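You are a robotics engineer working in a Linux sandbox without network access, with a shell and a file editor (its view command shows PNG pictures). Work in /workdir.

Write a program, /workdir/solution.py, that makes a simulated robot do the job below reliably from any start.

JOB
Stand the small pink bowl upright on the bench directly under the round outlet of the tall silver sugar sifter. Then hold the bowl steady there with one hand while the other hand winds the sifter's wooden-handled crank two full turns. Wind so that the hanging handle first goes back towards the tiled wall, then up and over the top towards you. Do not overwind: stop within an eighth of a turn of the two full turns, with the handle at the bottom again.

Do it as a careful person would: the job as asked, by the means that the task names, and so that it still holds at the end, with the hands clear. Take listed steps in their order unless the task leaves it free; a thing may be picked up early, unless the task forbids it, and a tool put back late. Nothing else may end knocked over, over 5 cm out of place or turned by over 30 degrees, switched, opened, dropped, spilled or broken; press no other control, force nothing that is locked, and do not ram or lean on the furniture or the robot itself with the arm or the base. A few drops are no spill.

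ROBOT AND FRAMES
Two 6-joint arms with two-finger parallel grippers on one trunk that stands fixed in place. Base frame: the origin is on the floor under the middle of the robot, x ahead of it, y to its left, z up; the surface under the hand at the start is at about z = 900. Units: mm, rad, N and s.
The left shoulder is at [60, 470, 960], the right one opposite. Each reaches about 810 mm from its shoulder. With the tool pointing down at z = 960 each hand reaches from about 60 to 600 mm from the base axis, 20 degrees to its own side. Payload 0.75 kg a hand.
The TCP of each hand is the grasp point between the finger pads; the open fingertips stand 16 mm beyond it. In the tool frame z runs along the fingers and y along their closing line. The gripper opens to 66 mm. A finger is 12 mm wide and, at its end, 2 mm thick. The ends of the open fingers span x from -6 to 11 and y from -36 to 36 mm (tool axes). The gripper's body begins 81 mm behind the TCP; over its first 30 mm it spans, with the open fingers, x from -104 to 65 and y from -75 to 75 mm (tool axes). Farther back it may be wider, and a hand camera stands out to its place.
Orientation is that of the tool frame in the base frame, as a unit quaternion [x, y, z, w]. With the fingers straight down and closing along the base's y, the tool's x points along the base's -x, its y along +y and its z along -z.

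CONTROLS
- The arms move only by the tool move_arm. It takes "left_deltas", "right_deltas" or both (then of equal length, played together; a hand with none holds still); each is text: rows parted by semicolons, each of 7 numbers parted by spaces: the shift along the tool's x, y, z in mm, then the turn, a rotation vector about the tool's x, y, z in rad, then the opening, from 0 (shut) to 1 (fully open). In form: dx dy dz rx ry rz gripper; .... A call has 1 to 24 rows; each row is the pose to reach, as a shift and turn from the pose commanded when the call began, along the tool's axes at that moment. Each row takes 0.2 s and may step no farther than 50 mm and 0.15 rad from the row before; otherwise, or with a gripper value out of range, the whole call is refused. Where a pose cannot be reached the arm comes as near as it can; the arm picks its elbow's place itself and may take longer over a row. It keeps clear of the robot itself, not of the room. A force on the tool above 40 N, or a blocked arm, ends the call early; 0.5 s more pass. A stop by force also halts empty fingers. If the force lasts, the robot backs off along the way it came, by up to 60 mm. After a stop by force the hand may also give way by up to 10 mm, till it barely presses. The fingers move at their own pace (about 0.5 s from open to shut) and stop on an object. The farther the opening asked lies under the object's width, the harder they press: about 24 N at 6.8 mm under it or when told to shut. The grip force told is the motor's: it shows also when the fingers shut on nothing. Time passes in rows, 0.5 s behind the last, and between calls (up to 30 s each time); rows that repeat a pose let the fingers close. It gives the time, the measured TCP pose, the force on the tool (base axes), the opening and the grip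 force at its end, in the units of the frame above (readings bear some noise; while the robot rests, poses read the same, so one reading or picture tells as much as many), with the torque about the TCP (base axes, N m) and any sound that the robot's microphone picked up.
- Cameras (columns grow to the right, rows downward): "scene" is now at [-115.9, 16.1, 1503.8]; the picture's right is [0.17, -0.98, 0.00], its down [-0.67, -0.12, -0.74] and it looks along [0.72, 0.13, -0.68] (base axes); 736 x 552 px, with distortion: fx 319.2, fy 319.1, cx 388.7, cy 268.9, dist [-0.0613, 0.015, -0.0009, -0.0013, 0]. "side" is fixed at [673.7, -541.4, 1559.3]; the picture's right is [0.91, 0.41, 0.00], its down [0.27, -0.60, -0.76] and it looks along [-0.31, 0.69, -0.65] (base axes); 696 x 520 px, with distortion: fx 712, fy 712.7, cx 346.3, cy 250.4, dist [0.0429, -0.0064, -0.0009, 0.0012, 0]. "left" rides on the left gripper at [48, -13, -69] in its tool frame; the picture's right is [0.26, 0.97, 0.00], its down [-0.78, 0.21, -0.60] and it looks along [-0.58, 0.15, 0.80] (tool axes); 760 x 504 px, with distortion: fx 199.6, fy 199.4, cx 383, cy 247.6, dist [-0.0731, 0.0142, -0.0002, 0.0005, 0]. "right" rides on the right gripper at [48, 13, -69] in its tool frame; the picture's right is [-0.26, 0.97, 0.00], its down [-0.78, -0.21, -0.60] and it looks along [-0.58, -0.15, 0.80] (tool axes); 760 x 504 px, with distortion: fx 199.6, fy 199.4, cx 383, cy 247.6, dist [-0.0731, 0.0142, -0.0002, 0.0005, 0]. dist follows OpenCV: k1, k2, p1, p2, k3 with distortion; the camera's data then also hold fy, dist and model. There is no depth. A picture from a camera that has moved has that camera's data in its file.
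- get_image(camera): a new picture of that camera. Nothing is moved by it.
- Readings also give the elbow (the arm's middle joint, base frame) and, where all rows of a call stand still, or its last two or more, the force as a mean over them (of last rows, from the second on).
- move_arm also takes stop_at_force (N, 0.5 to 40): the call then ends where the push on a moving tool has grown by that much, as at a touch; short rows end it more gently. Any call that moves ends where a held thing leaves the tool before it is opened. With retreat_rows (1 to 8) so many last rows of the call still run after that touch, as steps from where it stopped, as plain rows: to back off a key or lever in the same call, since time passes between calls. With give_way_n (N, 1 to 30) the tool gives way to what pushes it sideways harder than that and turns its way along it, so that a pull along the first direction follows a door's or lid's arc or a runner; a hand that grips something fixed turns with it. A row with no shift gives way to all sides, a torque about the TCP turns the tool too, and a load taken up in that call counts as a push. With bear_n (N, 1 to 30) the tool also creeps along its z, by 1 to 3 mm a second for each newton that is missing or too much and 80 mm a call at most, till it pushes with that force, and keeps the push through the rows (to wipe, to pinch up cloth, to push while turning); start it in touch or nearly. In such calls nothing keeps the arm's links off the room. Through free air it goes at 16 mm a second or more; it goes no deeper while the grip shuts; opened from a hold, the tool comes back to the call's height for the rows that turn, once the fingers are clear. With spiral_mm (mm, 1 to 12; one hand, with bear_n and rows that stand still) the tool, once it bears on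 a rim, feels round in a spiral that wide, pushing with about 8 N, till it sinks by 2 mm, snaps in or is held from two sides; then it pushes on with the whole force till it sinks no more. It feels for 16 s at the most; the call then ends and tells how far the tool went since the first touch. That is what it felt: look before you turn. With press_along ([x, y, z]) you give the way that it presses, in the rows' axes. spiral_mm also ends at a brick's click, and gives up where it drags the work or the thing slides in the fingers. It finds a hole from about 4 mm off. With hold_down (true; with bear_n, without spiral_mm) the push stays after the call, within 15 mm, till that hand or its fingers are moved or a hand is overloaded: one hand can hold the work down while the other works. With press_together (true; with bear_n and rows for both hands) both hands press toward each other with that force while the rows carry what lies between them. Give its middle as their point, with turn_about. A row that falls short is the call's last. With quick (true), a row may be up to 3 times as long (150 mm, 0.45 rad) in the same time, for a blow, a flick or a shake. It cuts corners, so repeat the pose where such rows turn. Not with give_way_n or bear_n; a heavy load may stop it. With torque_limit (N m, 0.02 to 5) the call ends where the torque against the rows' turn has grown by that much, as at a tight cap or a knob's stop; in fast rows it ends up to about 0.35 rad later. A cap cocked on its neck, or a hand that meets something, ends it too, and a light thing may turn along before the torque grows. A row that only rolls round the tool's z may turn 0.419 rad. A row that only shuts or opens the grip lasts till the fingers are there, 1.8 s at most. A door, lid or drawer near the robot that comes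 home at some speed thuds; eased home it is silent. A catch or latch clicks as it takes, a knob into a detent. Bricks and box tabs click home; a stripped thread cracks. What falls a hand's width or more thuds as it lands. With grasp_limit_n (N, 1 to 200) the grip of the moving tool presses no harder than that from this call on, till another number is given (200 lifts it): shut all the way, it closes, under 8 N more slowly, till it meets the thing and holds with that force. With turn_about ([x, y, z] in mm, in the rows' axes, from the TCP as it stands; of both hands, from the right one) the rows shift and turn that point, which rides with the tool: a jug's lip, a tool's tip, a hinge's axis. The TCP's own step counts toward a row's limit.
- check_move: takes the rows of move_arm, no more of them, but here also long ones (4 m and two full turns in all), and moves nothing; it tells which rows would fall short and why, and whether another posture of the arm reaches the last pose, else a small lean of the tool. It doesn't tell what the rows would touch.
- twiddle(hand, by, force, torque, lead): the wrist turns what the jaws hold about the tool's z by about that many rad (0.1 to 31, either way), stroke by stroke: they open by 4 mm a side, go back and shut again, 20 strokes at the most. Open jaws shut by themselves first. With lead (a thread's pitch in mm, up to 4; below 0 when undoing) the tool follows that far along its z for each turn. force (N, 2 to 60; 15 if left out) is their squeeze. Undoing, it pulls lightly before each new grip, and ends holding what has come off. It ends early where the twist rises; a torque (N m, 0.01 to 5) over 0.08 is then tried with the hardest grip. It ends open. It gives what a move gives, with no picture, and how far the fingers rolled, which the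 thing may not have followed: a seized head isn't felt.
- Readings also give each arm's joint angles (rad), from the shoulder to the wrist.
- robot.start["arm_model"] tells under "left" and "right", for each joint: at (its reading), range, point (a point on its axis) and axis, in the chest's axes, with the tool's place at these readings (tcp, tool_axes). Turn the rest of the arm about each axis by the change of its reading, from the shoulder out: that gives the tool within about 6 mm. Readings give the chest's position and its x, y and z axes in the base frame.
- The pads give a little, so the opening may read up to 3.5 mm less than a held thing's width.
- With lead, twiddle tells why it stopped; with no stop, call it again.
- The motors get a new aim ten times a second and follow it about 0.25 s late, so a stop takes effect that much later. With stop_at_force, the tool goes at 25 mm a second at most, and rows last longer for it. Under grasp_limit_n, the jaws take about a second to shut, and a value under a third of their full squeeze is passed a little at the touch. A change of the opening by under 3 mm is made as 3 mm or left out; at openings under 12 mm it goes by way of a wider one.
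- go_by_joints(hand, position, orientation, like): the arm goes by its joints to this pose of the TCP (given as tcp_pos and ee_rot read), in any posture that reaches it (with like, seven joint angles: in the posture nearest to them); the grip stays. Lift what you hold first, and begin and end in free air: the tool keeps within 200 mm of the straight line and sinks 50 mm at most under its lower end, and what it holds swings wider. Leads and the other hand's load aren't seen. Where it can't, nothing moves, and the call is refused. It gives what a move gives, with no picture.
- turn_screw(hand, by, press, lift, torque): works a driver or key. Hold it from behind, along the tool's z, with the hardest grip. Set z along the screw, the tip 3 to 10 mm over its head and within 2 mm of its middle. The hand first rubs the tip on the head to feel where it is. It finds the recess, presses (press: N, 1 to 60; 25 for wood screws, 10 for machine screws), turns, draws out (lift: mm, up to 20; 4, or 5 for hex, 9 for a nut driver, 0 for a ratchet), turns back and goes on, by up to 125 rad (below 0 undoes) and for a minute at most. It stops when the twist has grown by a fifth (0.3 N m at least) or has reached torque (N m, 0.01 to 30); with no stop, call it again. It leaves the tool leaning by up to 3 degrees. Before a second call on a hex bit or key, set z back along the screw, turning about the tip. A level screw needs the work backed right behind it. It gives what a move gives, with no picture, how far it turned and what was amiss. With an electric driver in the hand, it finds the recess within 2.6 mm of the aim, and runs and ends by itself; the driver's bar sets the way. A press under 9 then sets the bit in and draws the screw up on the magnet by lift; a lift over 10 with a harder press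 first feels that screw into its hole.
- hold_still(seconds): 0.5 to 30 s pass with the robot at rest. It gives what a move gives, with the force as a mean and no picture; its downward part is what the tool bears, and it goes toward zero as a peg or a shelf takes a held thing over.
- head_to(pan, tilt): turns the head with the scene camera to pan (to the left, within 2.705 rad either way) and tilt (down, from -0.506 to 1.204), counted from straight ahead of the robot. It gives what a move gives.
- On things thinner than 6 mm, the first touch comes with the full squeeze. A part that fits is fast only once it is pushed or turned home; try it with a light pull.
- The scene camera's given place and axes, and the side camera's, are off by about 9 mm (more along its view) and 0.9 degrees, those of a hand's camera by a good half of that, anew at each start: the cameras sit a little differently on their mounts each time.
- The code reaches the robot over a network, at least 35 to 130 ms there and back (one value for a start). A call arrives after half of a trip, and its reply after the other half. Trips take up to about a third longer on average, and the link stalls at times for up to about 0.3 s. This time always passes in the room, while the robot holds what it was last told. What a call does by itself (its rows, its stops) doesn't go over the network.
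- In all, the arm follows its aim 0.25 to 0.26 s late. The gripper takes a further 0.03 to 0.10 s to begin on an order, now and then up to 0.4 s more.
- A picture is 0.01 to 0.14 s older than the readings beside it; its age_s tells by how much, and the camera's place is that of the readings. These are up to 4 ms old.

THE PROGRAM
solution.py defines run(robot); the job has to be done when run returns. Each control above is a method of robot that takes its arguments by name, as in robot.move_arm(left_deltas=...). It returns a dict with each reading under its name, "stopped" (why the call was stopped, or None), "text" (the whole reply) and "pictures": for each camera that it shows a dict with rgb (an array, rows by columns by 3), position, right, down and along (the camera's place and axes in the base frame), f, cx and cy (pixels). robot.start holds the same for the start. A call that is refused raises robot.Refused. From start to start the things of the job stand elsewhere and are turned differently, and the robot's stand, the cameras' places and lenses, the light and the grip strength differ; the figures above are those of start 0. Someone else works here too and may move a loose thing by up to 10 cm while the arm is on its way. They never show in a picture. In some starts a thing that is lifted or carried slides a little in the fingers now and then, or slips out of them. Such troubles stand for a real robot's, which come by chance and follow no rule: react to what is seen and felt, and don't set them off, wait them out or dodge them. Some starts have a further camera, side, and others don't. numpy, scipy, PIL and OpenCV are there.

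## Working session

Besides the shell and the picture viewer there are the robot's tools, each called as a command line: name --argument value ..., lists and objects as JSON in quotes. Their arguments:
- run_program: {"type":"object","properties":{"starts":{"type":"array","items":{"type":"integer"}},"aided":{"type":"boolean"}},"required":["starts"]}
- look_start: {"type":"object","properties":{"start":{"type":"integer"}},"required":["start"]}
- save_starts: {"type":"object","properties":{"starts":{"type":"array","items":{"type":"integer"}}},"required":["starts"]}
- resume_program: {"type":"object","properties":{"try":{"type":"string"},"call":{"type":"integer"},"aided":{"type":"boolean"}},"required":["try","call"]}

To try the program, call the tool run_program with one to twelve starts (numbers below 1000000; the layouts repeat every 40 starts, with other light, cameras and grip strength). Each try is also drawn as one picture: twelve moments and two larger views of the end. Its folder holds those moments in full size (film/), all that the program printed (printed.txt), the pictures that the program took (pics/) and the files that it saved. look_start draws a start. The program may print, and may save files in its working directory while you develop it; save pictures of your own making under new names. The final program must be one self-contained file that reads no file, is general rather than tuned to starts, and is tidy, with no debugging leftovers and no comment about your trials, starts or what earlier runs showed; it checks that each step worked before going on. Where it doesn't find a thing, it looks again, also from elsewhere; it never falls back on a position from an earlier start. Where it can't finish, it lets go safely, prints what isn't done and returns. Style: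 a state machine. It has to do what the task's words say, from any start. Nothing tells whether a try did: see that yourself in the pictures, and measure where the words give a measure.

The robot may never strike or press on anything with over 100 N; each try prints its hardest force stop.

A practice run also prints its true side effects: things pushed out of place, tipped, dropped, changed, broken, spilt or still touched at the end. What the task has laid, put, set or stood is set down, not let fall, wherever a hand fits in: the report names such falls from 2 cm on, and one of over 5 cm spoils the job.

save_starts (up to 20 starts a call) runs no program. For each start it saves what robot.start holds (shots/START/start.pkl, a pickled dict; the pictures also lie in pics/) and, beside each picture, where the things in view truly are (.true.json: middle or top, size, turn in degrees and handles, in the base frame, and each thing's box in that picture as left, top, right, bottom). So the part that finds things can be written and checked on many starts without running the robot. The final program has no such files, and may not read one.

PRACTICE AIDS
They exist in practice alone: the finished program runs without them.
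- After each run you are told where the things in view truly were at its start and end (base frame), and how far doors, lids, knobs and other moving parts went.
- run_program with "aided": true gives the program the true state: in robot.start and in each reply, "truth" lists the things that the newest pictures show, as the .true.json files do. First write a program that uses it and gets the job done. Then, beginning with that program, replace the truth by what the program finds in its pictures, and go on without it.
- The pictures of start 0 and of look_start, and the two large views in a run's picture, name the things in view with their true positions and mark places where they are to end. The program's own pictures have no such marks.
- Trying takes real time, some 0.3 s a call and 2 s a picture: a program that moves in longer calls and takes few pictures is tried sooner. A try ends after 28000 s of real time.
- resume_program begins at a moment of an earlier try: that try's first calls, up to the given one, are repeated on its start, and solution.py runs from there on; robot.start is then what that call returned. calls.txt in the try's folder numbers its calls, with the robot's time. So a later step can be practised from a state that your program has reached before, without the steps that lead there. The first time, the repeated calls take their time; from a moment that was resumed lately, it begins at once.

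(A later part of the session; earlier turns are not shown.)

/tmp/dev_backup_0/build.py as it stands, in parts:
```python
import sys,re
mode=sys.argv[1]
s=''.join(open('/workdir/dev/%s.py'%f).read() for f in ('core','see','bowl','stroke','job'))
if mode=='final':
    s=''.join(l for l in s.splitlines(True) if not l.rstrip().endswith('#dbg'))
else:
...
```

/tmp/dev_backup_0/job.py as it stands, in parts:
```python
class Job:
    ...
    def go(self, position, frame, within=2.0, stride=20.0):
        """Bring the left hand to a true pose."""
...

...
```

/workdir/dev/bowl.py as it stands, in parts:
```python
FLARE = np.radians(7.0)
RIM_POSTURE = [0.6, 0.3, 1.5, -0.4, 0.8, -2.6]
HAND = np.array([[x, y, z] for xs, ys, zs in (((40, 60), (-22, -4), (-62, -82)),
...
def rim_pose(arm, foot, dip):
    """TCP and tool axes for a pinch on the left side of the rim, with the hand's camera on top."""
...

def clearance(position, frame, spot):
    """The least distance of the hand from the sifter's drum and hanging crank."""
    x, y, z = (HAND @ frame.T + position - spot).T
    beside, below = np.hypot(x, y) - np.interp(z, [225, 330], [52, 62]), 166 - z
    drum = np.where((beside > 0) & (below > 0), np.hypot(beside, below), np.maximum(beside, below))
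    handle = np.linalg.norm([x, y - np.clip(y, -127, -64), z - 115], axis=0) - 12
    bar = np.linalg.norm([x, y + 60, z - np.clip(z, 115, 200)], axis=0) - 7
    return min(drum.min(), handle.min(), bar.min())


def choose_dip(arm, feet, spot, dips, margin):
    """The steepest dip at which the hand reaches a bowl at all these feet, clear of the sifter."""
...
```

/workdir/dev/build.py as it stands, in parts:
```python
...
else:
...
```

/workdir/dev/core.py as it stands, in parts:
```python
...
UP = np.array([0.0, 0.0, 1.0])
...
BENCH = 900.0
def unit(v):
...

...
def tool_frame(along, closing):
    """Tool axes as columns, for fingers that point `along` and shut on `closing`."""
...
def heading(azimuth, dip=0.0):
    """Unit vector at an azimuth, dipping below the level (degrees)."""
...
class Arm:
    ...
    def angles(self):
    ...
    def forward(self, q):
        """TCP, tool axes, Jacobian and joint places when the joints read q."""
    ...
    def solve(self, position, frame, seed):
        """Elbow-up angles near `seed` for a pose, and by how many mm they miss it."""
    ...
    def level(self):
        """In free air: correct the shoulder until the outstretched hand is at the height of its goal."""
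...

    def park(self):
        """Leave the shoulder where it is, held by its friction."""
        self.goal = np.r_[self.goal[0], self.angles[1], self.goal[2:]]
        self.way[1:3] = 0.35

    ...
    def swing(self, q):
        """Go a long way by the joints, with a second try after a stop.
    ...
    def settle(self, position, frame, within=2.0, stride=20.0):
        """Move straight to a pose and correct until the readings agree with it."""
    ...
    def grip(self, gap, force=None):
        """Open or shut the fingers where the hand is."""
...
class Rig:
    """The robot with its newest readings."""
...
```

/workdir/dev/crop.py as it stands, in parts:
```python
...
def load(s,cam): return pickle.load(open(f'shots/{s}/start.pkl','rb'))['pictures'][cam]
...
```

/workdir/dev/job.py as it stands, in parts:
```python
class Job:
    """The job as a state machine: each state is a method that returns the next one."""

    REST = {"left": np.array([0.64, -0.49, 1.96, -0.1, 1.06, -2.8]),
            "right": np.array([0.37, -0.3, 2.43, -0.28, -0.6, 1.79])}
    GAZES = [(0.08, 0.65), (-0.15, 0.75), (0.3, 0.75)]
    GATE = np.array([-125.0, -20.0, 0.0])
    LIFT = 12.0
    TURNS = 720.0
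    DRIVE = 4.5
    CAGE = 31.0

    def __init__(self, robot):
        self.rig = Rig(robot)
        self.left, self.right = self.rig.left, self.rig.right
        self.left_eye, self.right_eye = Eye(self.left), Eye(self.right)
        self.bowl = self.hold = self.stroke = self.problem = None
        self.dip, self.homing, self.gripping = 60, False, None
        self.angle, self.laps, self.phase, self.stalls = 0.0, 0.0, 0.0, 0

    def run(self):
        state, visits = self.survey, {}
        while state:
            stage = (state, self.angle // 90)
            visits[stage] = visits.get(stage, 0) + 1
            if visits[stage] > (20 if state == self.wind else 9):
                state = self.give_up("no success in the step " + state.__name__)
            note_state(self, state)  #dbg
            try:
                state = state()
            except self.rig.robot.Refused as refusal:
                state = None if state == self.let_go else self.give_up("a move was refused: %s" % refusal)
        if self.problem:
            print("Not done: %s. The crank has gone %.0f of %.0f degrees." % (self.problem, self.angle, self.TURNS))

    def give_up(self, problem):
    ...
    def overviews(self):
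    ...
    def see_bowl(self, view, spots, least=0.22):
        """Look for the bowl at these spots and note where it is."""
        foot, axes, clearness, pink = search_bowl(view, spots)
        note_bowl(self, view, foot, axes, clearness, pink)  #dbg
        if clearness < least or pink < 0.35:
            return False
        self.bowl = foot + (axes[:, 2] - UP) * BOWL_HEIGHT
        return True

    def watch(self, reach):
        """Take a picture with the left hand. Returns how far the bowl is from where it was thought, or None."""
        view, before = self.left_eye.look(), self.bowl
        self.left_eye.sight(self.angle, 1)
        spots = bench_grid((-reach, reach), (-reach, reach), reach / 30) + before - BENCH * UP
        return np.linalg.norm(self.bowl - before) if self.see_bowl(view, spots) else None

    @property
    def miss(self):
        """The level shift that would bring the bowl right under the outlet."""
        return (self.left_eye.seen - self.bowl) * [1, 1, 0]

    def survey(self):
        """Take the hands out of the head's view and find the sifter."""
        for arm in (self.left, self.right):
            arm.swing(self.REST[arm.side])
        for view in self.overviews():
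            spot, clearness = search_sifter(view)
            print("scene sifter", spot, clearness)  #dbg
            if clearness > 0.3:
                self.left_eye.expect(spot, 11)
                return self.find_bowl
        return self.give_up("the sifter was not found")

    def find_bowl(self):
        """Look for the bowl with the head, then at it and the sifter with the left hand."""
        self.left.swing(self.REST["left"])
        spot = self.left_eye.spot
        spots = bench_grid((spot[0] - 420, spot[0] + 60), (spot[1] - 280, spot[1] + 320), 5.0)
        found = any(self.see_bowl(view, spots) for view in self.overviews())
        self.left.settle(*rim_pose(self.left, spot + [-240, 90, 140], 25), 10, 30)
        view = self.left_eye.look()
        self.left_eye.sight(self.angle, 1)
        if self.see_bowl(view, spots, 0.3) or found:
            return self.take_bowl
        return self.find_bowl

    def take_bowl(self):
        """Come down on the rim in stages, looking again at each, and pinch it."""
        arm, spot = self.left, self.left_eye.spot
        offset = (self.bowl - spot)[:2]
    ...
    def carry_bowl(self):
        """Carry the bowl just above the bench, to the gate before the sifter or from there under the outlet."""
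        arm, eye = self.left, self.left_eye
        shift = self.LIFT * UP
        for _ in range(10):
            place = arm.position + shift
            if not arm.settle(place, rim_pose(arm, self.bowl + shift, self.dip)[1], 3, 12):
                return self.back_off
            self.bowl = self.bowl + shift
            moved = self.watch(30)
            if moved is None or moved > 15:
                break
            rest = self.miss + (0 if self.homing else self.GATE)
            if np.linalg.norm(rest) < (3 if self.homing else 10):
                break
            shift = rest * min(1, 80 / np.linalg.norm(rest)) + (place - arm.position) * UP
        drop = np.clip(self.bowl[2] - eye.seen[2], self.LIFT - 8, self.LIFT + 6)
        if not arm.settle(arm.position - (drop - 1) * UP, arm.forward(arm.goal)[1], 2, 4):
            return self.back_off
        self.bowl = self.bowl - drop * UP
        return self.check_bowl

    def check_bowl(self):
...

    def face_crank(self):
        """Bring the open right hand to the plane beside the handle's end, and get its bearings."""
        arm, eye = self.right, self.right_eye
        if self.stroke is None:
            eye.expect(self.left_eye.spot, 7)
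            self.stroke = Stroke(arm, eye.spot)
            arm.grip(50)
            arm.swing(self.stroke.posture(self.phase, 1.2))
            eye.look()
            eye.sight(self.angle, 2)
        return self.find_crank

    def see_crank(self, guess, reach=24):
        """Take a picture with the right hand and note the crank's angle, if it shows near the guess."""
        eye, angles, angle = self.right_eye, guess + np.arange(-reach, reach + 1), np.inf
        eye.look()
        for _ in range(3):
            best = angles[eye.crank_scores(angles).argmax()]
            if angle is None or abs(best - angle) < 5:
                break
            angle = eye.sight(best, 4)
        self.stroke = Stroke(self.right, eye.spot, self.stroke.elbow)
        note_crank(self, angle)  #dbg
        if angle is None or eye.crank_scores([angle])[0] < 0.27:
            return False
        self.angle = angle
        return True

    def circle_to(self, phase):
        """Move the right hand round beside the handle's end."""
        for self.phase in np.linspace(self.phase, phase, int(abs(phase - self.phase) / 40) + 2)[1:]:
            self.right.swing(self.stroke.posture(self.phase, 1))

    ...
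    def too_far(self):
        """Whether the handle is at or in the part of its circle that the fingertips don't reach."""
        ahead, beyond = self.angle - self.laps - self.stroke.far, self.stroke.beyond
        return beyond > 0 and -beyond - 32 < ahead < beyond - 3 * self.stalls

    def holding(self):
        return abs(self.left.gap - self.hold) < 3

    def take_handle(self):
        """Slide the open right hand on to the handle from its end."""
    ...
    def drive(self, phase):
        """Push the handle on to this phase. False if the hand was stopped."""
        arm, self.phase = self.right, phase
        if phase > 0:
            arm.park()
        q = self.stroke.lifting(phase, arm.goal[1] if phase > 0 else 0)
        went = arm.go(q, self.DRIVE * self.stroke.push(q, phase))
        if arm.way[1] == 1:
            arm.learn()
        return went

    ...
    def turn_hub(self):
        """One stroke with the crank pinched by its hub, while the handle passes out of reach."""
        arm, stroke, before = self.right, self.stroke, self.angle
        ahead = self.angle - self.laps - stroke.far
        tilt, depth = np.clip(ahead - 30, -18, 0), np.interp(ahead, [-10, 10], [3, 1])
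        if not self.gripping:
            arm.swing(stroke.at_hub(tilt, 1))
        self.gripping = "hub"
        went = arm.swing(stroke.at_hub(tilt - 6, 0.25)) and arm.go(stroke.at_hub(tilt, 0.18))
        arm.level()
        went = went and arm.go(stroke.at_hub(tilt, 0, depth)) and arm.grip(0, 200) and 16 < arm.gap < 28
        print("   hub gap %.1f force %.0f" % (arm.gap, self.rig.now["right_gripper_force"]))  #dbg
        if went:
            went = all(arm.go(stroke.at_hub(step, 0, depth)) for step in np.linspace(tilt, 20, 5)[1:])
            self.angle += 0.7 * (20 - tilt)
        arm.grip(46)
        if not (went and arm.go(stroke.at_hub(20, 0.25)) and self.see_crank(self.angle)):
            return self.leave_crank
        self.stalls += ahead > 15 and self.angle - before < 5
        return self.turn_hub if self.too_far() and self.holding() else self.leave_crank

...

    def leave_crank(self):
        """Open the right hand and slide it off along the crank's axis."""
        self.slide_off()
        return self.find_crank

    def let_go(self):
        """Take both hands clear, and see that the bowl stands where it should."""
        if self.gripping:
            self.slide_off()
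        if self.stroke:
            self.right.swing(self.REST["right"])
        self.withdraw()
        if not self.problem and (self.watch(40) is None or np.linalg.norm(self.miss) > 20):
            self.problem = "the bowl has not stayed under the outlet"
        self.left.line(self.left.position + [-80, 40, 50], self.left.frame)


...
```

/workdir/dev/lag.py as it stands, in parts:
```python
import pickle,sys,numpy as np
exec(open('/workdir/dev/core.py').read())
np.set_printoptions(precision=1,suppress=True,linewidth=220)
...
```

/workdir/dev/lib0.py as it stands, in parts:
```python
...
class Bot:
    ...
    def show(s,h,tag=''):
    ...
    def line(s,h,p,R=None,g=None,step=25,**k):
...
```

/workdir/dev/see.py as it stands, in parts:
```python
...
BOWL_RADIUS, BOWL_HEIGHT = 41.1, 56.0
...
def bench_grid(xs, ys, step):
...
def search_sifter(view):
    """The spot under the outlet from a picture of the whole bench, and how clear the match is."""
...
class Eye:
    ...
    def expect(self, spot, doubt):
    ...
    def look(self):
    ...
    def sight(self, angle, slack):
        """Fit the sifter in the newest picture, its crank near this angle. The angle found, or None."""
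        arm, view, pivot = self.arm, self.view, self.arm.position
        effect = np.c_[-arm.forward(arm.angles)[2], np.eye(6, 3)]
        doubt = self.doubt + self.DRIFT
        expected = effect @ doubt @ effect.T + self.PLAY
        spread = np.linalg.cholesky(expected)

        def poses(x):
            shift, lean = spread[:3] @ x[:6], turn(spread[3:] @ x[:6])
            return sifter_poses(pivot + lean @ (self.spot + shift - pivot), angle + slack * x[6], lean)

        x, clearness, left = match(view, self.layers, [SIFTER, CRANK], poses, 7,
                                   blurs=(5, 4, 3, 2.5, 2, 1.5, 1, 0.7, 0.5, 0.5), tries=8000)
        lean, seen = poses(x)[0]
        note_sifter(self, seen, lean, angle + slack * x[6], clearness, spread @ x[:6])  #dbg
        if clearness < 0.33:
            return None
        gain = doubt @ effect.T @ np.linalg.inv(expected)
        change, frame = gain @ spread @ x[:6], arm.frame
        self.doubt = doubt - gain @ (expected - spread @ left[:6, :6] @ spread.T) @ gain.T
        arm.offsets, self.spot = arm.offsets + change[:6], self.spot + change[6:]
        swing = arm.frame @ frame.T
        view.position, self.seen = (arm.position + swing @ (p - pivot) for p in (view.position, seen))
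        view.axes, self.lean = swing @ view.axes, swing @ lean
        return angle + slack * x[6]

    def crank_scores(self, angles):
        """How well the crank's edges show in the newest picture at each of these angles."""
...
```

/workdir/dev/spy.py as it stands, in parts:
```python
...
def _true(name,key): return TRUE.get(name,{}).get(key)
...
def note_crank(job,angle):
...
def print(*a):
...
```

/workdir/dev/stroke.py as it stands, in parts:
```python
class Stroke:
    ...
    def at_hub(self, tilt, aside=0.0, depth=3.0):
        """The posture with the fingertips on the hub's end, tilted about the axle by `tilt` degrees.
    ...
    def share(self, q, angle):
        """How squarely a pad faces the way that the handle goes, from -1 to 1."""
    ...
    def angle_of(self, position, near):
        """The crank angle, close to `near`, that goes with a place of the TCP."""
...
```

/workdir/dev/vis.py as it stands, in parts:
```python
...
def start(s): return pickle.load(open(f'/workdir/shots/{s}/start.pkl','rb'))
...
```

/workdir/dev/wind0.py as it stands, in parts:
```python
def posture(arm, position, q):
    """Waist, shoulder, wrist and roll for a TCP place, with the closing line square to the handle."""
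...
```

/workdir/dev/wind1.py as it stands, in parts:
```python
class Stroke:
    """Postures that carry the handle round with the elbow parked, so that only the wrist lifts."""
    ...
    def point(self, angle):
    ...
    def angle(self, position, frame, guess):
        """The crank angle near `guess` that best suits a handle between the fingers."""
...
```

View /tmp/a.png

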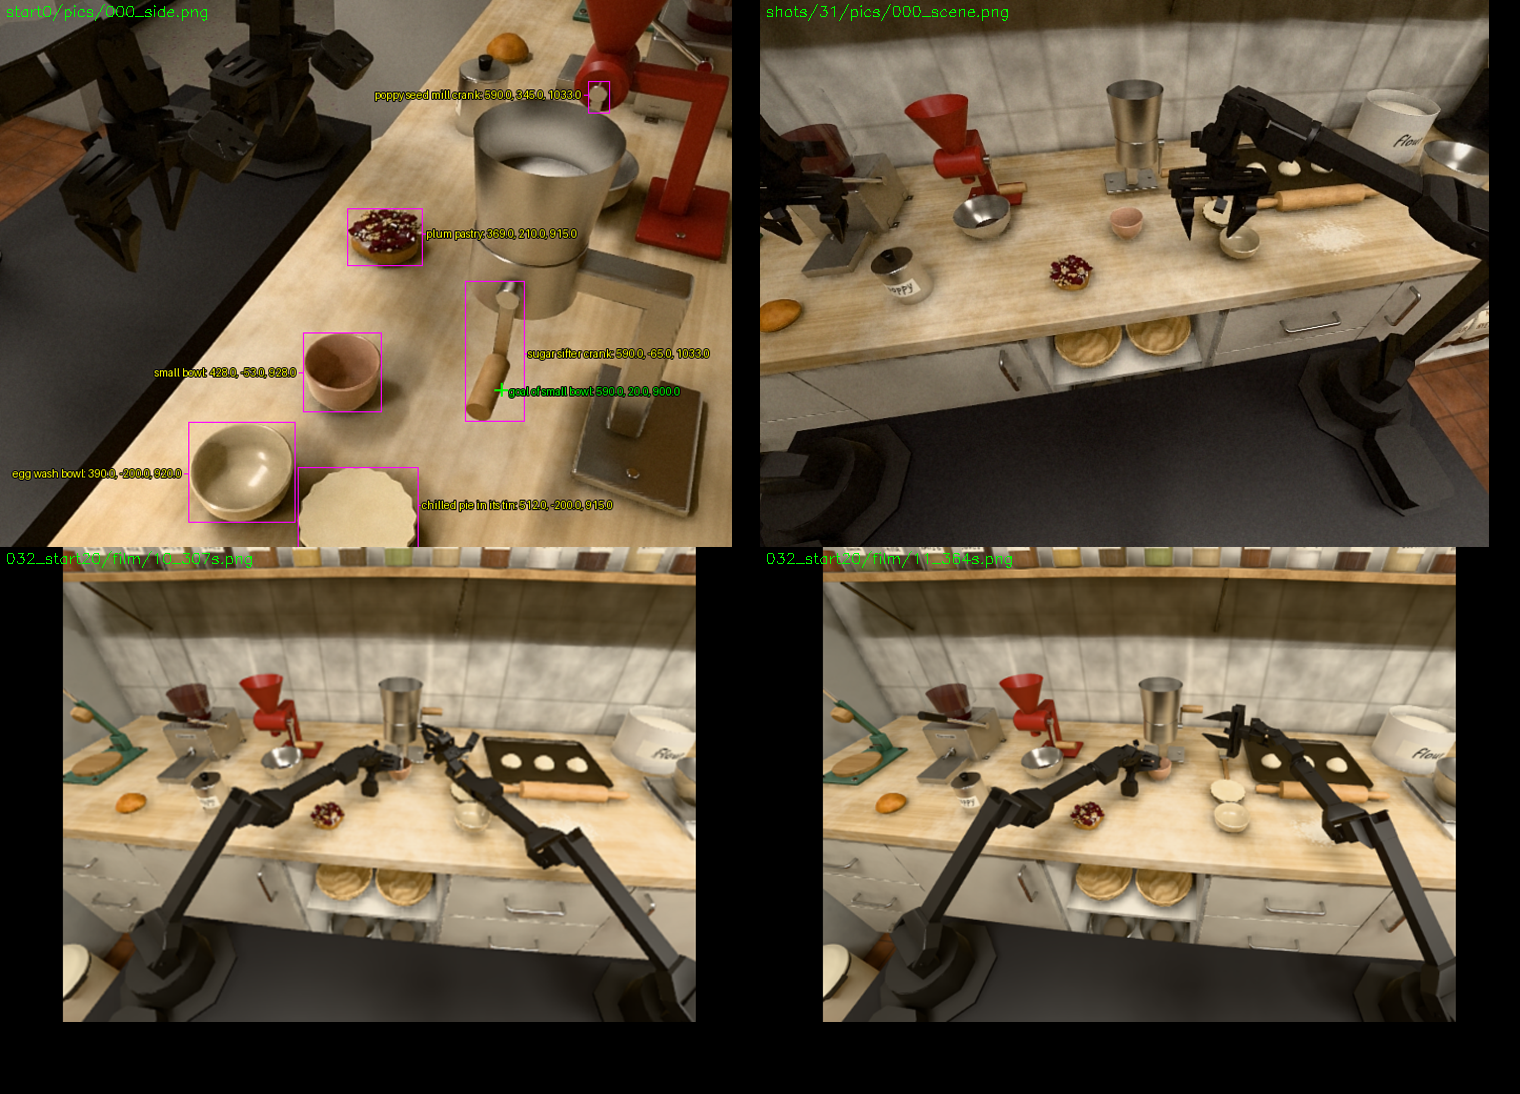

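```bash
cd /workdir && cat > dev/radial.py <<'E'
import sys,glob,pickle,numpy as np
np.set_printoptions(precision=2,suppress=True,linewidth=200)
J=[0,1,3,4,5,6]; rows=[]
for pat in sys.argv[1:]:
  for d in sorted(glob.glob('/workdir/runs/%s*'%pat)):
    log=pickle.load(open(d+'/log.pkl','rb')); now={}; mine=[]
    for i,(n,k,r) in enumerate(log):
        prev=dict(now); now.update(r)
        if n=='go_by_joints' and k['hand']=='right' and not r.get('stopped'):
            a=np.array(prev['right_joint angles'])[J]; b=np.array(k['like'])[J]; c=np.array(now['right_joint angles'])[J]
            if c[2]<0.7 and now['right_finger_gap']>45 and abs(c[2]-a[2])<0.01:
                out=np.array(now['right_tcp_pos'])-[60,-470,960]; out/=np.linalg.norm(out)
                mine.append([np.sign(b[1]-c[1]+0.018),c[2],1000*(b[1]-c[1]),1000*(b[2]-c[2]),out@now['right_force']])
    m=np.array(mine)
    if len(m):
        print(d.split('/')[-1],'elbow %.2f'%m[:,1].mean(),*[' | way %d n %d sh %.0f el %.1f+-%.1f F %.0f+-%.0f'%(w,(m[:,0]==w).sum(),m[m[:,0]==w,2].mean(),m[m[:,0]==w,3].mean(),m[m[:,0]==w,3].std(),m[m[:,0]==w,4].mean(),m[m[:,0]==w,4].std()) for w in (-1,1)])
        rows+=mine
m=np.array(rows); A=np.c_[m[:,2:4],np.ones(len(m))]; y=m[:,4]*(m[:,1]-0.19); k=m[:,1]>0.4
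print(np.linalg.lstsq(A[k],y[k],rcond=None)[0])
E
python dev/radial.py 024 031 2>/dev/null; python - <<'E'
exec(open('/workdir/dev/vis.py').read())
exec(open('/workdir/dev/bowl.py').read())
class Fake:
    def __init__(s,st): s.start=st
rig=Rig(Fake(start(3)))
for arm in (rig.left,rig.right):
  for x in (590,640,690,705):
    print(arm.side,x,[(y,choose_dip(arm,[np.array([x,y,900.])],np.array([x,y,900.]),(30,33,36,39,42,45),8)) for y in (-180,-130,-80,-30,20,55,70,120)])
E
```

```text
024_start13 elbow 0.37  | way -1 n 8 sh -45 el -9.1+-10.9 F 7+-15  | way 1 n 15 sh -9 el -9.9+-6.9 F -10+-10
024_start19 elbow 0.45  | way -1 n 17 sh -53 el -3.6+-9.2 F 18+-16  | way 1 n 14 sh -9 el -4.2+-6.5 F -9+-11
024_start26 elbow 0.38  | way -1 n 12 sh -47 el -10.0+-6.6 F 16+-15  | way 1 n 11 sh -7 el -10.1+-7.0 F -6+-11
024_start30 elbow 0.44  | way -1 n 16 sh -58 el -1.3+-4.6 F 2+-10  | way 1 n 7 sh -5 el -6.0+-7.2 F -0+-9
024_start34 elbow 0.58  | way -1 n 1 sh -45 el -14.0+-0.0 F 37+-0  | way 1 n 0 sh nan el nan+-nan F nan+-nan
024_start39 elbow 0.63  | way -1 n 16 sh -53 el -5.0+-3.4 F 25+-9  | way 1 n 14 sh -9 el -3.9+-3.5 F -12+-13
024_start4 elbow 0.47  | way -1 n 13 sh -56 el -7.3+-4.5 F 9+-12  | way 1 n 16 sh -8 el -4.0+-3.5 F -7+-12
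031_start42 elbow 0.64  | way -1 n 9 sh -55 el -5.5+-3.7 F 16+-14  | way 1 n 8 sh -6 el -9.4+-3.8 F -17+-14
031_start48 elbow 0.38  | way -1 n 9 sh -51 el -9.9+-4.8 F 11+-10  | way 1 n 11 sh -7 el -7.0+-8.3 F -9+-12
031_start50 elbow 0.70  | way -1 n 1 sh -54 el -11.5+-0.0 F 3+-0  | way 1 n 0 sh nan el nan+-nan F nan+-nan
031_start51 elbow 0.45  | way -1 n 10 sh -51 el -13.3+-8.7 F 20+-10  | way 1 n 11 sh -7 el -8.4+-6.5 F -10+-12
031_start56 elbow 0.52  | way -1 n 17 sh -50 el -10.8+-7.4 F 24+-10  | way 1 n 12 sh -8 el -7.0+-4.8 F -13+-14
031_start57 elbow 0.46  | way -1 n 16 sh -53 el -10.6+-3.7 F 19+-15  | way 1 n 10 sh -5 el -11.7+-8.7 F -8+-13
031_start67 elbow 0.39  | way -1 n 9 sh -53 el -8.3+-4.8 F 12+-13  | way 1 n 8 sh -7 el -6.0+-9.8 F -3+-7
031_start72 elbow 0.37  | way -1 n 12 sh -54 el -11.1+-9.7 F 11+-12  | way 1 n 14 sh -9 el -4.4+-8.7 F -9+-9
[-0.17 -0.18 -5.02]
left 590 [(-180, None), (-130, None), (-80, 30), (-30, 33), (20, 42), (55, 42), (70, 42), (120, 42)]
left 640 [(-180, None), (-130, None), (-80, None), (-30, 30), (20, 30), (55, 39), (70, 42), (120, 42)]
left 690 [(-180, None), (-130, None), (-80, None), (-30, None), (20, 30), (55, 30), (70, 30), (120, 36)]
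left 705 [(-180, None), (-130, None), (-80, None), (-30, None), (20, None), (55, 30), (70, 30), (120, 30)]
right 590 [(-180, 42), (-130, 42), (-80, 42), (-30, 33), (20, 30), (55, None), (70, None), (120, None)]
right 640 [(-180, 42), (-130, 39), (-80, 30), (-30, 30), (20, None), (55, None), (70, None), (120, None)]
right 690 [(-180, 33), (-130, 30), (-80, 30), (-30, None), (20, None), (55, None), (70, None), (120, None)]
right 705 [(-180, 30), (-130, 30), (-80, None), (-30, None), (20, None), (55, None), (70, None), (120, None)]
```

```bash
cd /workdir && python - <<'E'
import re
p='dev/job.py'; s=open(p).read()
def rep(a,b,n=1):
    global s
    assert s.count(a)>=1,a
    if n==1: assert s.count(a)==1,(a,s.count(a))
    s=s.replace(a,b)
rep('''    LIFT = 12.0
''','''    DIPS = (36, 39, 42, 45)
    LIFT = 12.0
''')
rep('''        self.bowl = self.hold = self.stroke = self.problem = None
        self.dip, self.homing, self.gripping = 60, False, None
''','''        self.hand, self.eye = self.left, self.left_eye
        self.bowl = self.hold = self.stroke = self.gripping = self.problem = None
        self.dip, self.homing, self.resting = 60, False, False
''')
rep("(20 if state == self.wind else 9)","(20 if state in (self.wind, self.turn_hub) else 9)")
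a=s.index('    def watch(self'); b=s.index('    def face_crank(self')
s=s[:a]+'''    def watch(self, reach):
        """Take a picture with the hand at the bowl. Returns how far it is from where it was thought, or None."""
        view, before = self.eye.look(), self.bowl
        self.eye.sight(self.angle, 1)
        spots = bench_grid((-reach, reach), (-reach, reach), reach / 30) + before - BENCH * UP
        return np.linalg.norm(self.bowl - before) if self.see_bowl(view, spots) else None

    def look_out(self):
        """Take a picture of the sifter and the bench before it, with the hand well above them."""
        place = self.eye.spot + [-240, 90 * np.sign(self.hand.shoulder[1]), 140]
        self.hand.settle(*rim_pose(self.hand, place, 25), 10, 30)
        view = self.eye.look()
        self.eye.sight(self.angle, 1)
        return view

    @property
    def miss(self):
        """The level shift that would bring the bowl right under the outlet."""
        return (self.eye.seen - self.bowl) * [1, 1, 0]

    def survey(self):
        """Take the hands out of the head's view, find the sifter and choose the hand that carries the bowl."""
        for arm in (self.left, self.right):
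            arm.swing(self.REST[arm.side])
        for view in self.overviews():
            spot, clearness = search_sifter(view)
            print("scene sifter", spot, clearness)  #dbg
            if clearness > 0.3:
                left_can, right_can = (choose_dip(arm, [spot], spot, self.DIPS, 8) for arm in (self.left, self.right))
                if right_can and not left_can:
                    self.hand, self.eye = self.right, self.right_eye
                self.eye.expect(spot, 11)
                return self.find_bowl
        return self.give_up("the sifter was not found")

    def find_bowl(self):
        """Look for the bowl with the head, then at it and the sifter with the hand."""
        self.hand.swing(self.READY)
        spot = self.eye.spot
        spots = bench_grid((spot[0] - 420, spot[0] + 60), (spot[1] - 280, spot[1] + 320), 5.0)
        found = any(self.see_bowl(view, spots) for view in self.overviews())
        return self.take_bowl if self.see_bowl(self.look_out(), spots, 0.3) or found else self.find_bowl

    def take_bowl(self):
        """Come down on the rim in stages, looking again at each, and pinch it."""
        arm, spot = self.hand, self.eye.spot
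        offset = (self.bowl - spot)[:2]
        along = np.clip(offset @ self.GATE[:2] / (self.GATE @ self.GATE), 0, 1)
        self.homing = np.linalg.norm(offset - along * self.GATE[:2]) < 25
        if self.homing:
            self.dip = choose_dip(arm, np.linspace(self.bowl, spot, 4), spot, self.DIPS, 8)
        else:
            self.dip = choose_dip(arm, np.linspace(self.bowl, spot + self.GATE, 4), spot, range(35, 61, 5), 20)
        print("dip", self.dip, "homing", self.homing)  #dbg
        if self.dip is None:
            return self.give_up("the bowl or its place is out of reach")
        arm.opening = 30
        for back, reach in ((100, 150), (42, 120), (0, 60)):
            position, frame = rim_pose(arm, self.bowl, self.dip)
            if not arm.settle(position - back * frame[:, 2], frame, 2 + back / 20, 10 + back / 5):
                return self.back_off
            moved = self.watch(reach)
            if moved is None:
                return self.back_off
            if moved > 12 + 0.2 * back:
                self.withdraw()
                return self.take_bowl
        position, frame = rim_pose(arm, self.bowl, self.dip)
        if np.linalg.norm(position - arm.position) > 2.5:
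            arm.settle(position, frame, 1.5)
        arm.grip(0, 20)
        return self.carry_bowl if arm.gap < 12 else self.back_off

    def withdraw(self):
        """Open the hand at the bowl and draw it off the rim."""
        arm = self.hand
        if arm.opening == 0:
            arm.grip(30)
        position, frame = arm.position, arm.frame
        if position[2] > BENCH + BOWL_HEIGHT + 45:
            return
        if self.resting:
            arm.swing(rest_posture(arm, self.bowl, 30, 0))
            arm.swing(rest_posture(arm, self.bowl, 60, 60))
        else:
            arm.line(position - 60 * frame[:, 2], frame, 12)
            arm.go(arm.goal)

    def retire(self):
        """Take the withdrawn hand well away from the bowl and the sifter."""
        arm = self.hand
        if self.resting:
            arm.swing(rest_posture(arm, self.eye.spot, 65, 130))
        else:
            arm.line(arm.position + [-70, 30 * np.sign(arm.shoulder[1]), 55], arm.frame)

    def back_off(self):
        """After a mishap: get clear of the bowl and look for it anew."""
        self.withdraw()
        if self.watch(150) is not None:
            return self.take_bowl
        self.retire()
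        return self.find_bowl

    def carry_bowl(self):
        """Carry the bowl just above the bench, to the gate before the sifter or from there under the outlet."""
        arm, shift = self.hand, self.LIFT * UP
        for _ in range(10):
            place = arm.position + shift
            if not arm.settle(place, rim_pose(arm, self.bowl + shift, self.dip)[1], 3, 12):
                return self.back_off
            self.bowl = self.bowl + shift
            moved = self.watch(30)
            if moved is None or moved > 15:
                break
            rest = self.miss + (0 if self.homing else self.GATE)
            if np.linalg.norm(rest) < (3 if self.homing else 10):
                break
            shift = rest * min(1, 80 / np.linalg.norm(rest)) + (place - arm.position) * UP
        drop = np.clip(self.bowl[2] - self.eye.seen[2], self.LIFT - 8, self.LIFT + 6)
        if not arm.settle(arm.position - (drop - 1) * UP, arm.forward(arm.goal)[1], 2, 4):
            return self.back_off
        self.bowl = self.bowl - drop * UP
        return self.check_bowl

    def check_bowl(self):
        """Let the bowl stand by itself and see where it is."""
        self.hand.grip(30)
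        if self.watch(40) is None:
            return self.back_off
        print("miss", self.miss)  #dbg
        if np.linalg.norm(self.miss) < 14:
            return self.hold_bowl
        self.withdraw()
        return self.take_bowl

    def hold_bowl(self):
        """Pinch the rim of the standing bowl lightly, and slide it the last bit of the way."""
        arm = self.hand
        arm.grip(0, 10)
        for nudges in range(4):
            moved, self.hold = self.watch(30), arm.gap
            print("miss", self.miss)  #dbg
            if moved is None or moved > 15 or not 1 < self.hold < 14:
                break
            if np.linalg.norm(self.miss) < 5 + 2 * nudges:
                return self.face_crank if arm is self.left else self.change_hands
            arm.settle(arm.position + self.miss, arm.forward(arm.goal)[1], 2, 4)
            self.bowl = self.bowl + self.miss
        return self.back_off

    def change_hands(self):
        """The right hand has stood the bowl beyond the left one's pinch: make way, and stretch the left arm."""
        self.withdraw()
        self.retire()
        self.right.swing(self.READY)
        if np.linalg.norm((self.bowl - self.left.shoulder)[:2]) > self.left.reach + BOWL_RADIUS:
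            return self.give_up("the left hand doesn't reach the bowl under the outlet")
        self.right.swing(self.REST)
        self.left_eye.expect(self.eye.spot, 7)
        self.hand, self.eye, self.resting = self.left, self.left_eye, True
        self.left.opening = 30
        self.look_out()
        self.retire()
        self.left.swing(rest_posture(self.left, self.eye.spot, 60, 60))
        return self.rest_on_bowl

    def rest_on_bowl(self):
        """Lower the left fingertips on to the near rim until they sink no more."""
        arm, heights = self.left, []
        self.withdraw()
        if self.watch(40) is not None and np.linalg.norm(self.miss) < 16:
            for lift in range(24, -40, -4):
                arm.swing(rest_posture(arm, self.bowl, lift, 0))
                heights.append(arm.position[2] - self.bowl[2] - RESTING_HEIGHT)
                print("   lift", lift, "height %.1f" % heights[-1], self.rig.now["left_force"], _true('small bowl','centre'), _true('small bowl','tilt'))  #dbg
                if heights[-1] < -12:
                    break
                if heights[-1] < 10 and len(heights) > 2 and heights[-3] - heights[-1] < 2:
                    self.hold = arm.position[2]
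                    return self.face_crank
            self.withdraw()
        self.retire()
        arm.swing(self.READY)
        if self.stroke:
            self.right.swing(self.REST)
        self.hand, self.eye, self.resting, self.stroke = self.right, self.right_eye, False, None
        return self.find_bowl

    def holding(self):
        return abs((self.left.position[2] if self.resting else self.left.gap) - self.hold) < 3

'''+s[b:]
rep('''    def holding(self):
        return abs(self.left.gap - self.hold) < 3

''','')
rep('''    REST = {"left": np.array([0.64, -0.49, 1.96, -0.1, 1.06, -2.8]),
            "right": np.array([0.37, -0.3, 2.43, -0.28, -0.6, 1.79])}
''','''    READY = np.array([0.64, -0.49, 1.96, -0.1, 1.06, -2.8])
    REST = np.array([0.37, -0.3, 2.43, -0.28, -0.6, 1.79])
''')
rep('''        for arm in (self.left, self.right):
            arm.swing(self.REST[arm.side])
''','''        self.left.swing(self.READY)
        self.right.swing(self.REST)
''')
a=s.index('        eye, angles, angle = self.right_eye'); b=s.index('    def circle_to(self')
s=s[:a]+'''        eye, angles = self.right_eye, guess + np.arange(-reach, reach + 1)
        eye.look()
        scores = eye.crank_scores(angles)
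        for _ in range(3):
            first = angles[scores.argmax()]
            if not eye.sight(first, 4):
                note_crank(self, None)  #dbg
                return False
            scores = eye.crank_scores(angles)
            if abs(angles[scores.argmax()] - first) < 7:
                break
        self.stroke = Stroke(self.right, eye.spot, self.stroke.elbow)
        note_crank(self, angles[scores.argmax()])  #dbg
        if scores.max() < 0.28:
            return False
        self.angle = angles[scores.argmax()]
        return True

'''+s[b:]
rep('''            return self.check_bowl
        return self.turn_hub''','''            return self.rest_on_bowl if self.resting else self.check_bowl
        return self.turn_hub''')
rep("ahead < beyond - 3 * self.stalls","ahead < beyond + 4 - 2 * self.stalls")
a=s.index('        ahead = self.angle - self.laps - stroke.far\n'); b=s.index('    def leave_crank(self')
s=s[:a]+'''        depth = np.interp(before - self.laps - stroke.far, [-10, 10], [3, 1]) + (0, -1.5, 3, -3)[self.stalls % 4]
        if not self.gripping:
            self.circle_to(20)
            arm.swing(stroke.at_hub(-18, 1))
        self.gripping = "hub"
        went = arm.swing(stroke.at_hub(-24, 0.25)) and arm.go(stroke.at_hub(-18, 0.18))
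        arm.level()
        went = went and arm.go(stroke.at_hub(-18, 0, depth)) and arm.grip(0, 200) and 16 < arm.gap < 30
        print("   hub gap %.1f force %.0f" % (arm.gap, self.rig.now["right_gripper_force"]))  #dbg
        went = went and all(arm.go(stroke.at_hub(tilt, 0, depth)) for tilt in (-9, 1, 11, 20))
        arm.grip(56)
        arm.swing(stroke.at_hub(20 if went else -18, 0.25))
        arm.swing(stroke.at_hub(0, 0.6))
        if not self.see_crank(before + 15, 35):
            return self.leave_crank
        self.stalls = self.stalls + 1 if self.angle - before < 3 else 0
        if self.stalls > 8:
            return self.give_up("the handle is out of reach, and the hub slips in the fingers")
        return self.turn_hub if self.too_far() and self.holding() else self.leave_crank

    def slide_off(self):
        arm = self.right
        arm.grip(50)
        if self.gripping == "hub":
            path = [self.stroke.at_hub(-18, 1)]
        else:
            self.phase = self.stroke.angle_of(arm.position, self.phase)
            path = [self.stroke.posture(self.phase, aside) for aside in (0.15, 0.5)]
        for q in path + [self.stroke.posture(self.phase, 1)]:
            arm.swing(q)
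        self.gripping = None

'''+s[b:]
rep('''            self.right.swing(self.REST["right"])
        self.withdraw()''','''            self.right.swing(self.right.goal - [0.2, 0, 0, 0, 0, 0])
        self.withdraw()''')
rep('''        self.left.line(self.left.position + [-80, 40, 50], self.left.frame)
''','''        self.retire()
''')
open(p,'w').write(s)
p='dev/see.py'; s=open(p).read()
rep('"""Fit the sifter in the newest picture, its crank near this angle. The angle found, or None."""','"""Fit the sifter in the newest picture, its crank near this angle. False if it doesn\'t show."""')
rep('''        if clearness < 0.33:
            return None''','''        if clearness < 0.33:
            return False''')
rep("        return angle + slack * x[6]\n","        return True\n")
open(p,'w').write(s)
p='dev/bowl.py'; s=open(p).read()
rep('''RIM_POSTURE = ''','''RESTING_HEIGHT = BOWL_HEIGHT + 13
RIM_POSTURE = ''')
rep('''def clearance(''','''def rest_posture(arm, foot, lift, aside):
    """Angles that lay the fingertips on the near rim with the arm stretched, or so many mm above and beside it."""
    out = (foot - arm.shoulder) * [1, 1, 0]
    azimuth, short = np.degrees(np.arctan2(out[1], out[0])), max(38, np.linalg.norm(out) - arm.reach + 9)
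    q, _ = arm.solve(foot - short * unit(out) + RESTING_HEIGHT * UP,
                     tool_frame(heading(azimuth, 12), heading(azimuth + 90)),
                     [abs(np.radians(azimuth)), 1.1, 0.7, 0, 0.2, 0] - arm.offsets)
    return q + np.array([aside, -1.8 * lift, 0, 0, 3.4 * lift, 0]) / 800


def clearance(''')
open(p,'w').write(s)
E
python - <<'E'
exec(open('/workdir/dev/vis.py').read())
for f in('bowl','stroke','job'): exec(open('/workdir/dev/%s.py'%f).read())
np.set_printoptions(precision=2)
class Fake:
    def __init__(s,st): s.start=st
rig=Rig(Fake(start(31))); L,R=rig.left,rig.right; S=np.array([640,-130,900.])
print(L.limits,R.limits)
for l,a in ((65,130),(60,60),(24,0),(0,0),(-20,0)):
    q=rest_posture(L,S,l,a); p,F=L.forward(q)[:2]; print(l,a,q,p-S,F[:,2],F[:,0])
def path(arm,a,b):
    for t in np.linspace(0,1,7):
        p,F=arm.forward(a+(b-a)*t)[:2]; print('    ',np.round(p),'bracket',np.round(p+F@[-104,0,-95]))
print('L ready->stretch'); path(L,Job.READY,rest_posture(L,S,65,130))
print('R rest->ready'); path(R,Job.REST,Job.READY)
for foot in ([551,-87,900.],S+Job.GATE,S):
    d=choose_dip(R,[np.array(foot)],S,Job.DIPS,8); pose=rim_pose(R,np.array(foot),d); print(d,R.solve(*pose,RIM_POSTURE),clearance(*pose,S))
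print(R.solve(*rim_pose(R,S+[-240,-90,140],25),Job.READY))
st=Stroke(R,S); print(st.elbow,st.overlap)
for ph in range(-168,193,30): q=st.posture(ph); print(ph,q,R.forward(q)[0]-st.point(ph),'%.2f'%st.share(q,ph),R.forward(st.posture(ph,1))[0]-st.point(ph,1))
E
```

```text
[[-3.05  3.05]
 [-1.82  1.22]
 [ 0.03  3.11]
 [-3.05  3.05]
 [-1.83  2.2 ]
 [-3.05  3.05]] [[-3.05  3.05]
 [-1.82  1.22]
 [ 0.03  3.11]
 [-3.05  3.05]
 [-1.83  2.2 ]
 [-3.05  3.05]]
65 130 [ 0.96  1.05  0.38 -0.    0.48 -0.  ] [-138.66  -36.97  137.65] [ 0.54 -0.78 -0.32] [-0.19  0.27 -0.95]
60 60 [ 0.88  1.06  0.38 -0.    0.46 -0.  ] [-83.27   2.35 132.94] [ 0.61 -0.73 -0.32] [-0.2   0.24 -0.95]
24 0 [ 0.8   1.14  0.38 -0.    0.3  -0.  ] [-30.76  31.81  98.74] [ 0.67 -0.7  -0.25] [-0.17  0.18 -0.97]
0 0 [ 0.8   1.19  0.38 -0.    0.2  -0.  ] [-26.56  27.48  75.75] [ 0.68 -0.7  -0.2 ] [-0.14  0.14 -0.98]
-20 0 [ 0.8   1.24  0.38 -0.    0.12 -0.  ] [-24.24  25.07  56.52] [ 0.69 -0.71 -0.16] [-0.11  0.12 -0.99]
L ready->stretch
     [ 330.  290. 1120.] bracket [ 200.  340. 1138.]
     [ 390.  213. 1148.] bracket [ 251.  228. 1166.]
     [ 441.  130. 1157.] bracket [ 305.  116. 1193.]
     [ 480.   46. 1149.] bracket [ 358.   18. 1215.]
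     [ 504.  -35. 1124.] bracket [ 405.  -55. 1224.]
     [ 511. -108. 1086.] bracket [ 443. -101. 1210.]
     [ 501. -167. 1038.] bracket [ 469. -121. 1167.]
R rest->ready
     [ 440. -289. 1109.] bracket [ 410. -427. 1109.]
     [ 443. -284. 1106.] bracket [ 404. -390. 1190.]
     [ 438. -280. 1104.] bracket [ 386. -312. 1231.]
     [ 424. -279. 1104.] bracket [ 348. -240. 1216.]
     [ 400. -279. 1106.] bracket [ 291. -218. 1170.]
     [ 369. -283. 1111.] bracket [ 232. -259. 1134.]
     [ 330. -290. 1120.] bracket [ 200. -340. 1138.]
45 (array([ 0.85,  0.6 ,  1.24, -0.65,  0.7 , -2.35]), np.float64(0.013831722581575862)) 74.75358857602006
45 (array([ 0.82,  0.39,  1.6 , -0.8 ,  0.61, -2.16]), np.float64(0.025725188913249267)) 100.63796022581609
39 (array([ 0.71,  0.76,  1.01, -0.71,  0.68, -2.34]), np.float64(0.0004423530774362016)) 18.606882787931447
(array([ 0.99, -0.23,  2.1 , -1.26,  0.66, -1.76]), np.float64(0.00027524749153123103))
1.2586889485991426 106.30220242967061
-168 [0.38 0.24 1.26 0.18 0.47 1.56] [0. 0. 0.] -0.60 [0.01 0.   0.  ]
-138 [0.34 0.2  1.26 0.39 0.77 1.51] [0.01 0.   0.  ] -0.99 [0.01 0.   0.  ]
-108 [0.33 0.22 1.26 0.4  0.96 1.62] [0. 0. 0.] -0.80 [0. 0. 0.]
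-78 [0.33 0.29 1.26 0.4  1.03 1.67] [-0. -0. -0.] -0.26 [-0. -0. -0.]
-48 [0.32 0.37 1.26 0.4  0.97 1.64] [-0. -0. -0.] 0.27 [0. 0. 0.]
-18 [0.32 0.44 1.26 0.39 0.79 1.56] [0. 0. 0.] 0.62 [0.01 0.   0.  ]
12 [0.35 0.49 1.26 0.22 0.51 1.61] [-0. -0. -0.] 0.81 [0.01 0.   0.  ]
42 [0.36 0.54 1.26 0.01 0.2  1.71] [0. 0. 0.] 0.93 [0. 0. 0.]
72 [ 0.34  0.58  1.26 -0.01 -0.14  1.62] [0.01 0.   0.  ] 0.98 [0.01 0.   0.  ]
102 [ 0.32  0.61  1.26 -0.18 -0.47  1.67] [0.01 0.   0.  ] 1.00 [0.01 0.   0.  ]
132 [ 0.27  0.63  1.26 -0.39 -0.81  1.72] [0.01 0.   0.  ] 0.97 [0.01 0.   0.  ]
162 [ 0.26  0.68  1.26 -0.4  -1.18  1.52] [0.01 0.   0.  ] 0.93 [0. 0. 0.]
192 [ 0.27  0.73  1.26 -0.4  -1.51  1.32] [-0.01 -0.   -0.  ] 0.84 [-0.01 -0.   -0.  ]
```

```bash
cd /workdir && python - <<'E'
def rep(a,b):
    global s
    assert s.count(a)==1,(a,s.count(a))
    s=s.replace(a,b)
p='dev/bowl.py'; s=open(p).read()
rep('''def rest_posture(arm, foot, lift, aside):
    """Angles that lay the fingertips on the near rim with the arm stretched, or so many mm above and beside it."""''','''def rest_posture(arm, foot, lift=0.0, away=0.0):
    """Angles that lay the fingertips on the near rim, with the arm stretched.

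    The wrist raises them by `lift` mm. With `away` 1 the hand looks on from above and beside, with 2 from farther.
    """''')
rep("    return q + np.array([aside, -1.8 * lift, 0, 0, 3.4 * lift, 0]) / 800","    return q + [0.08 * away, -0.135 * min(away, 1), 0, 0, 0.255 * min(away, 1) - lift / arm.hand_length, 0]")
open(p,'w').write(s)
p='dev/core.py'; s=open(p).read()
rep('''    def park(self):
        """Leave the shoulder where it is, held by its friction."""''','''    def park(self, way):
        """Leave the shoulder where it is, held by its friction: from about to rise (-1) to about to sink (1)."""''')
rep("self.way[1:3] = 0.35","self.way[1:3] = way")
open(p,'w').write(s)
p='dev/job.py'; s=open(p).read()
rep("arm.park()","arm.park(0.35)")
rep('''            arm.swing(rest_posture(arm, self.bowl, 30, 0))
            arm.swing(rest_posture(arm, self.bowl, 60, 60))
''','''            arm.swing(arm.goal - [0, 0, 0, 0, 0.15, 0])
            arm.swing(rest_posture(arm, self.eye.spot, away=1))
''')
rep("rest_posture(arm, self.eye.spot, 65, 130)","rest_posture(arm, self.eye.spot, away=2)")
rep("rest_posture(self.left, self.eye.spot, 60, 60)","rest_posture(self.left, self.eye.spot, away=1)")
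rep('''            for lift in range(24, -40, -4):
                arm.swing(rest_posture(arm, self.bowl, lift, 0))
''','''            arm.level()
            arm.swing(rest_posture(arm, self.bowl, lift=24))
            arm.park(-0.3)
            for _ in range(30):
                arm.go(arm.goal + [0, 0, 0, 0, 0.012, 0])
''')
rep('"   lift", lift, "height','"   height')
rep("heights[-3] - heights[-1] < 2:","heights[-3] - heights[-1] < 1.8:")
open(p,'w').write(s)
E
python dev/build.py dev
```

```text
(no output)
```

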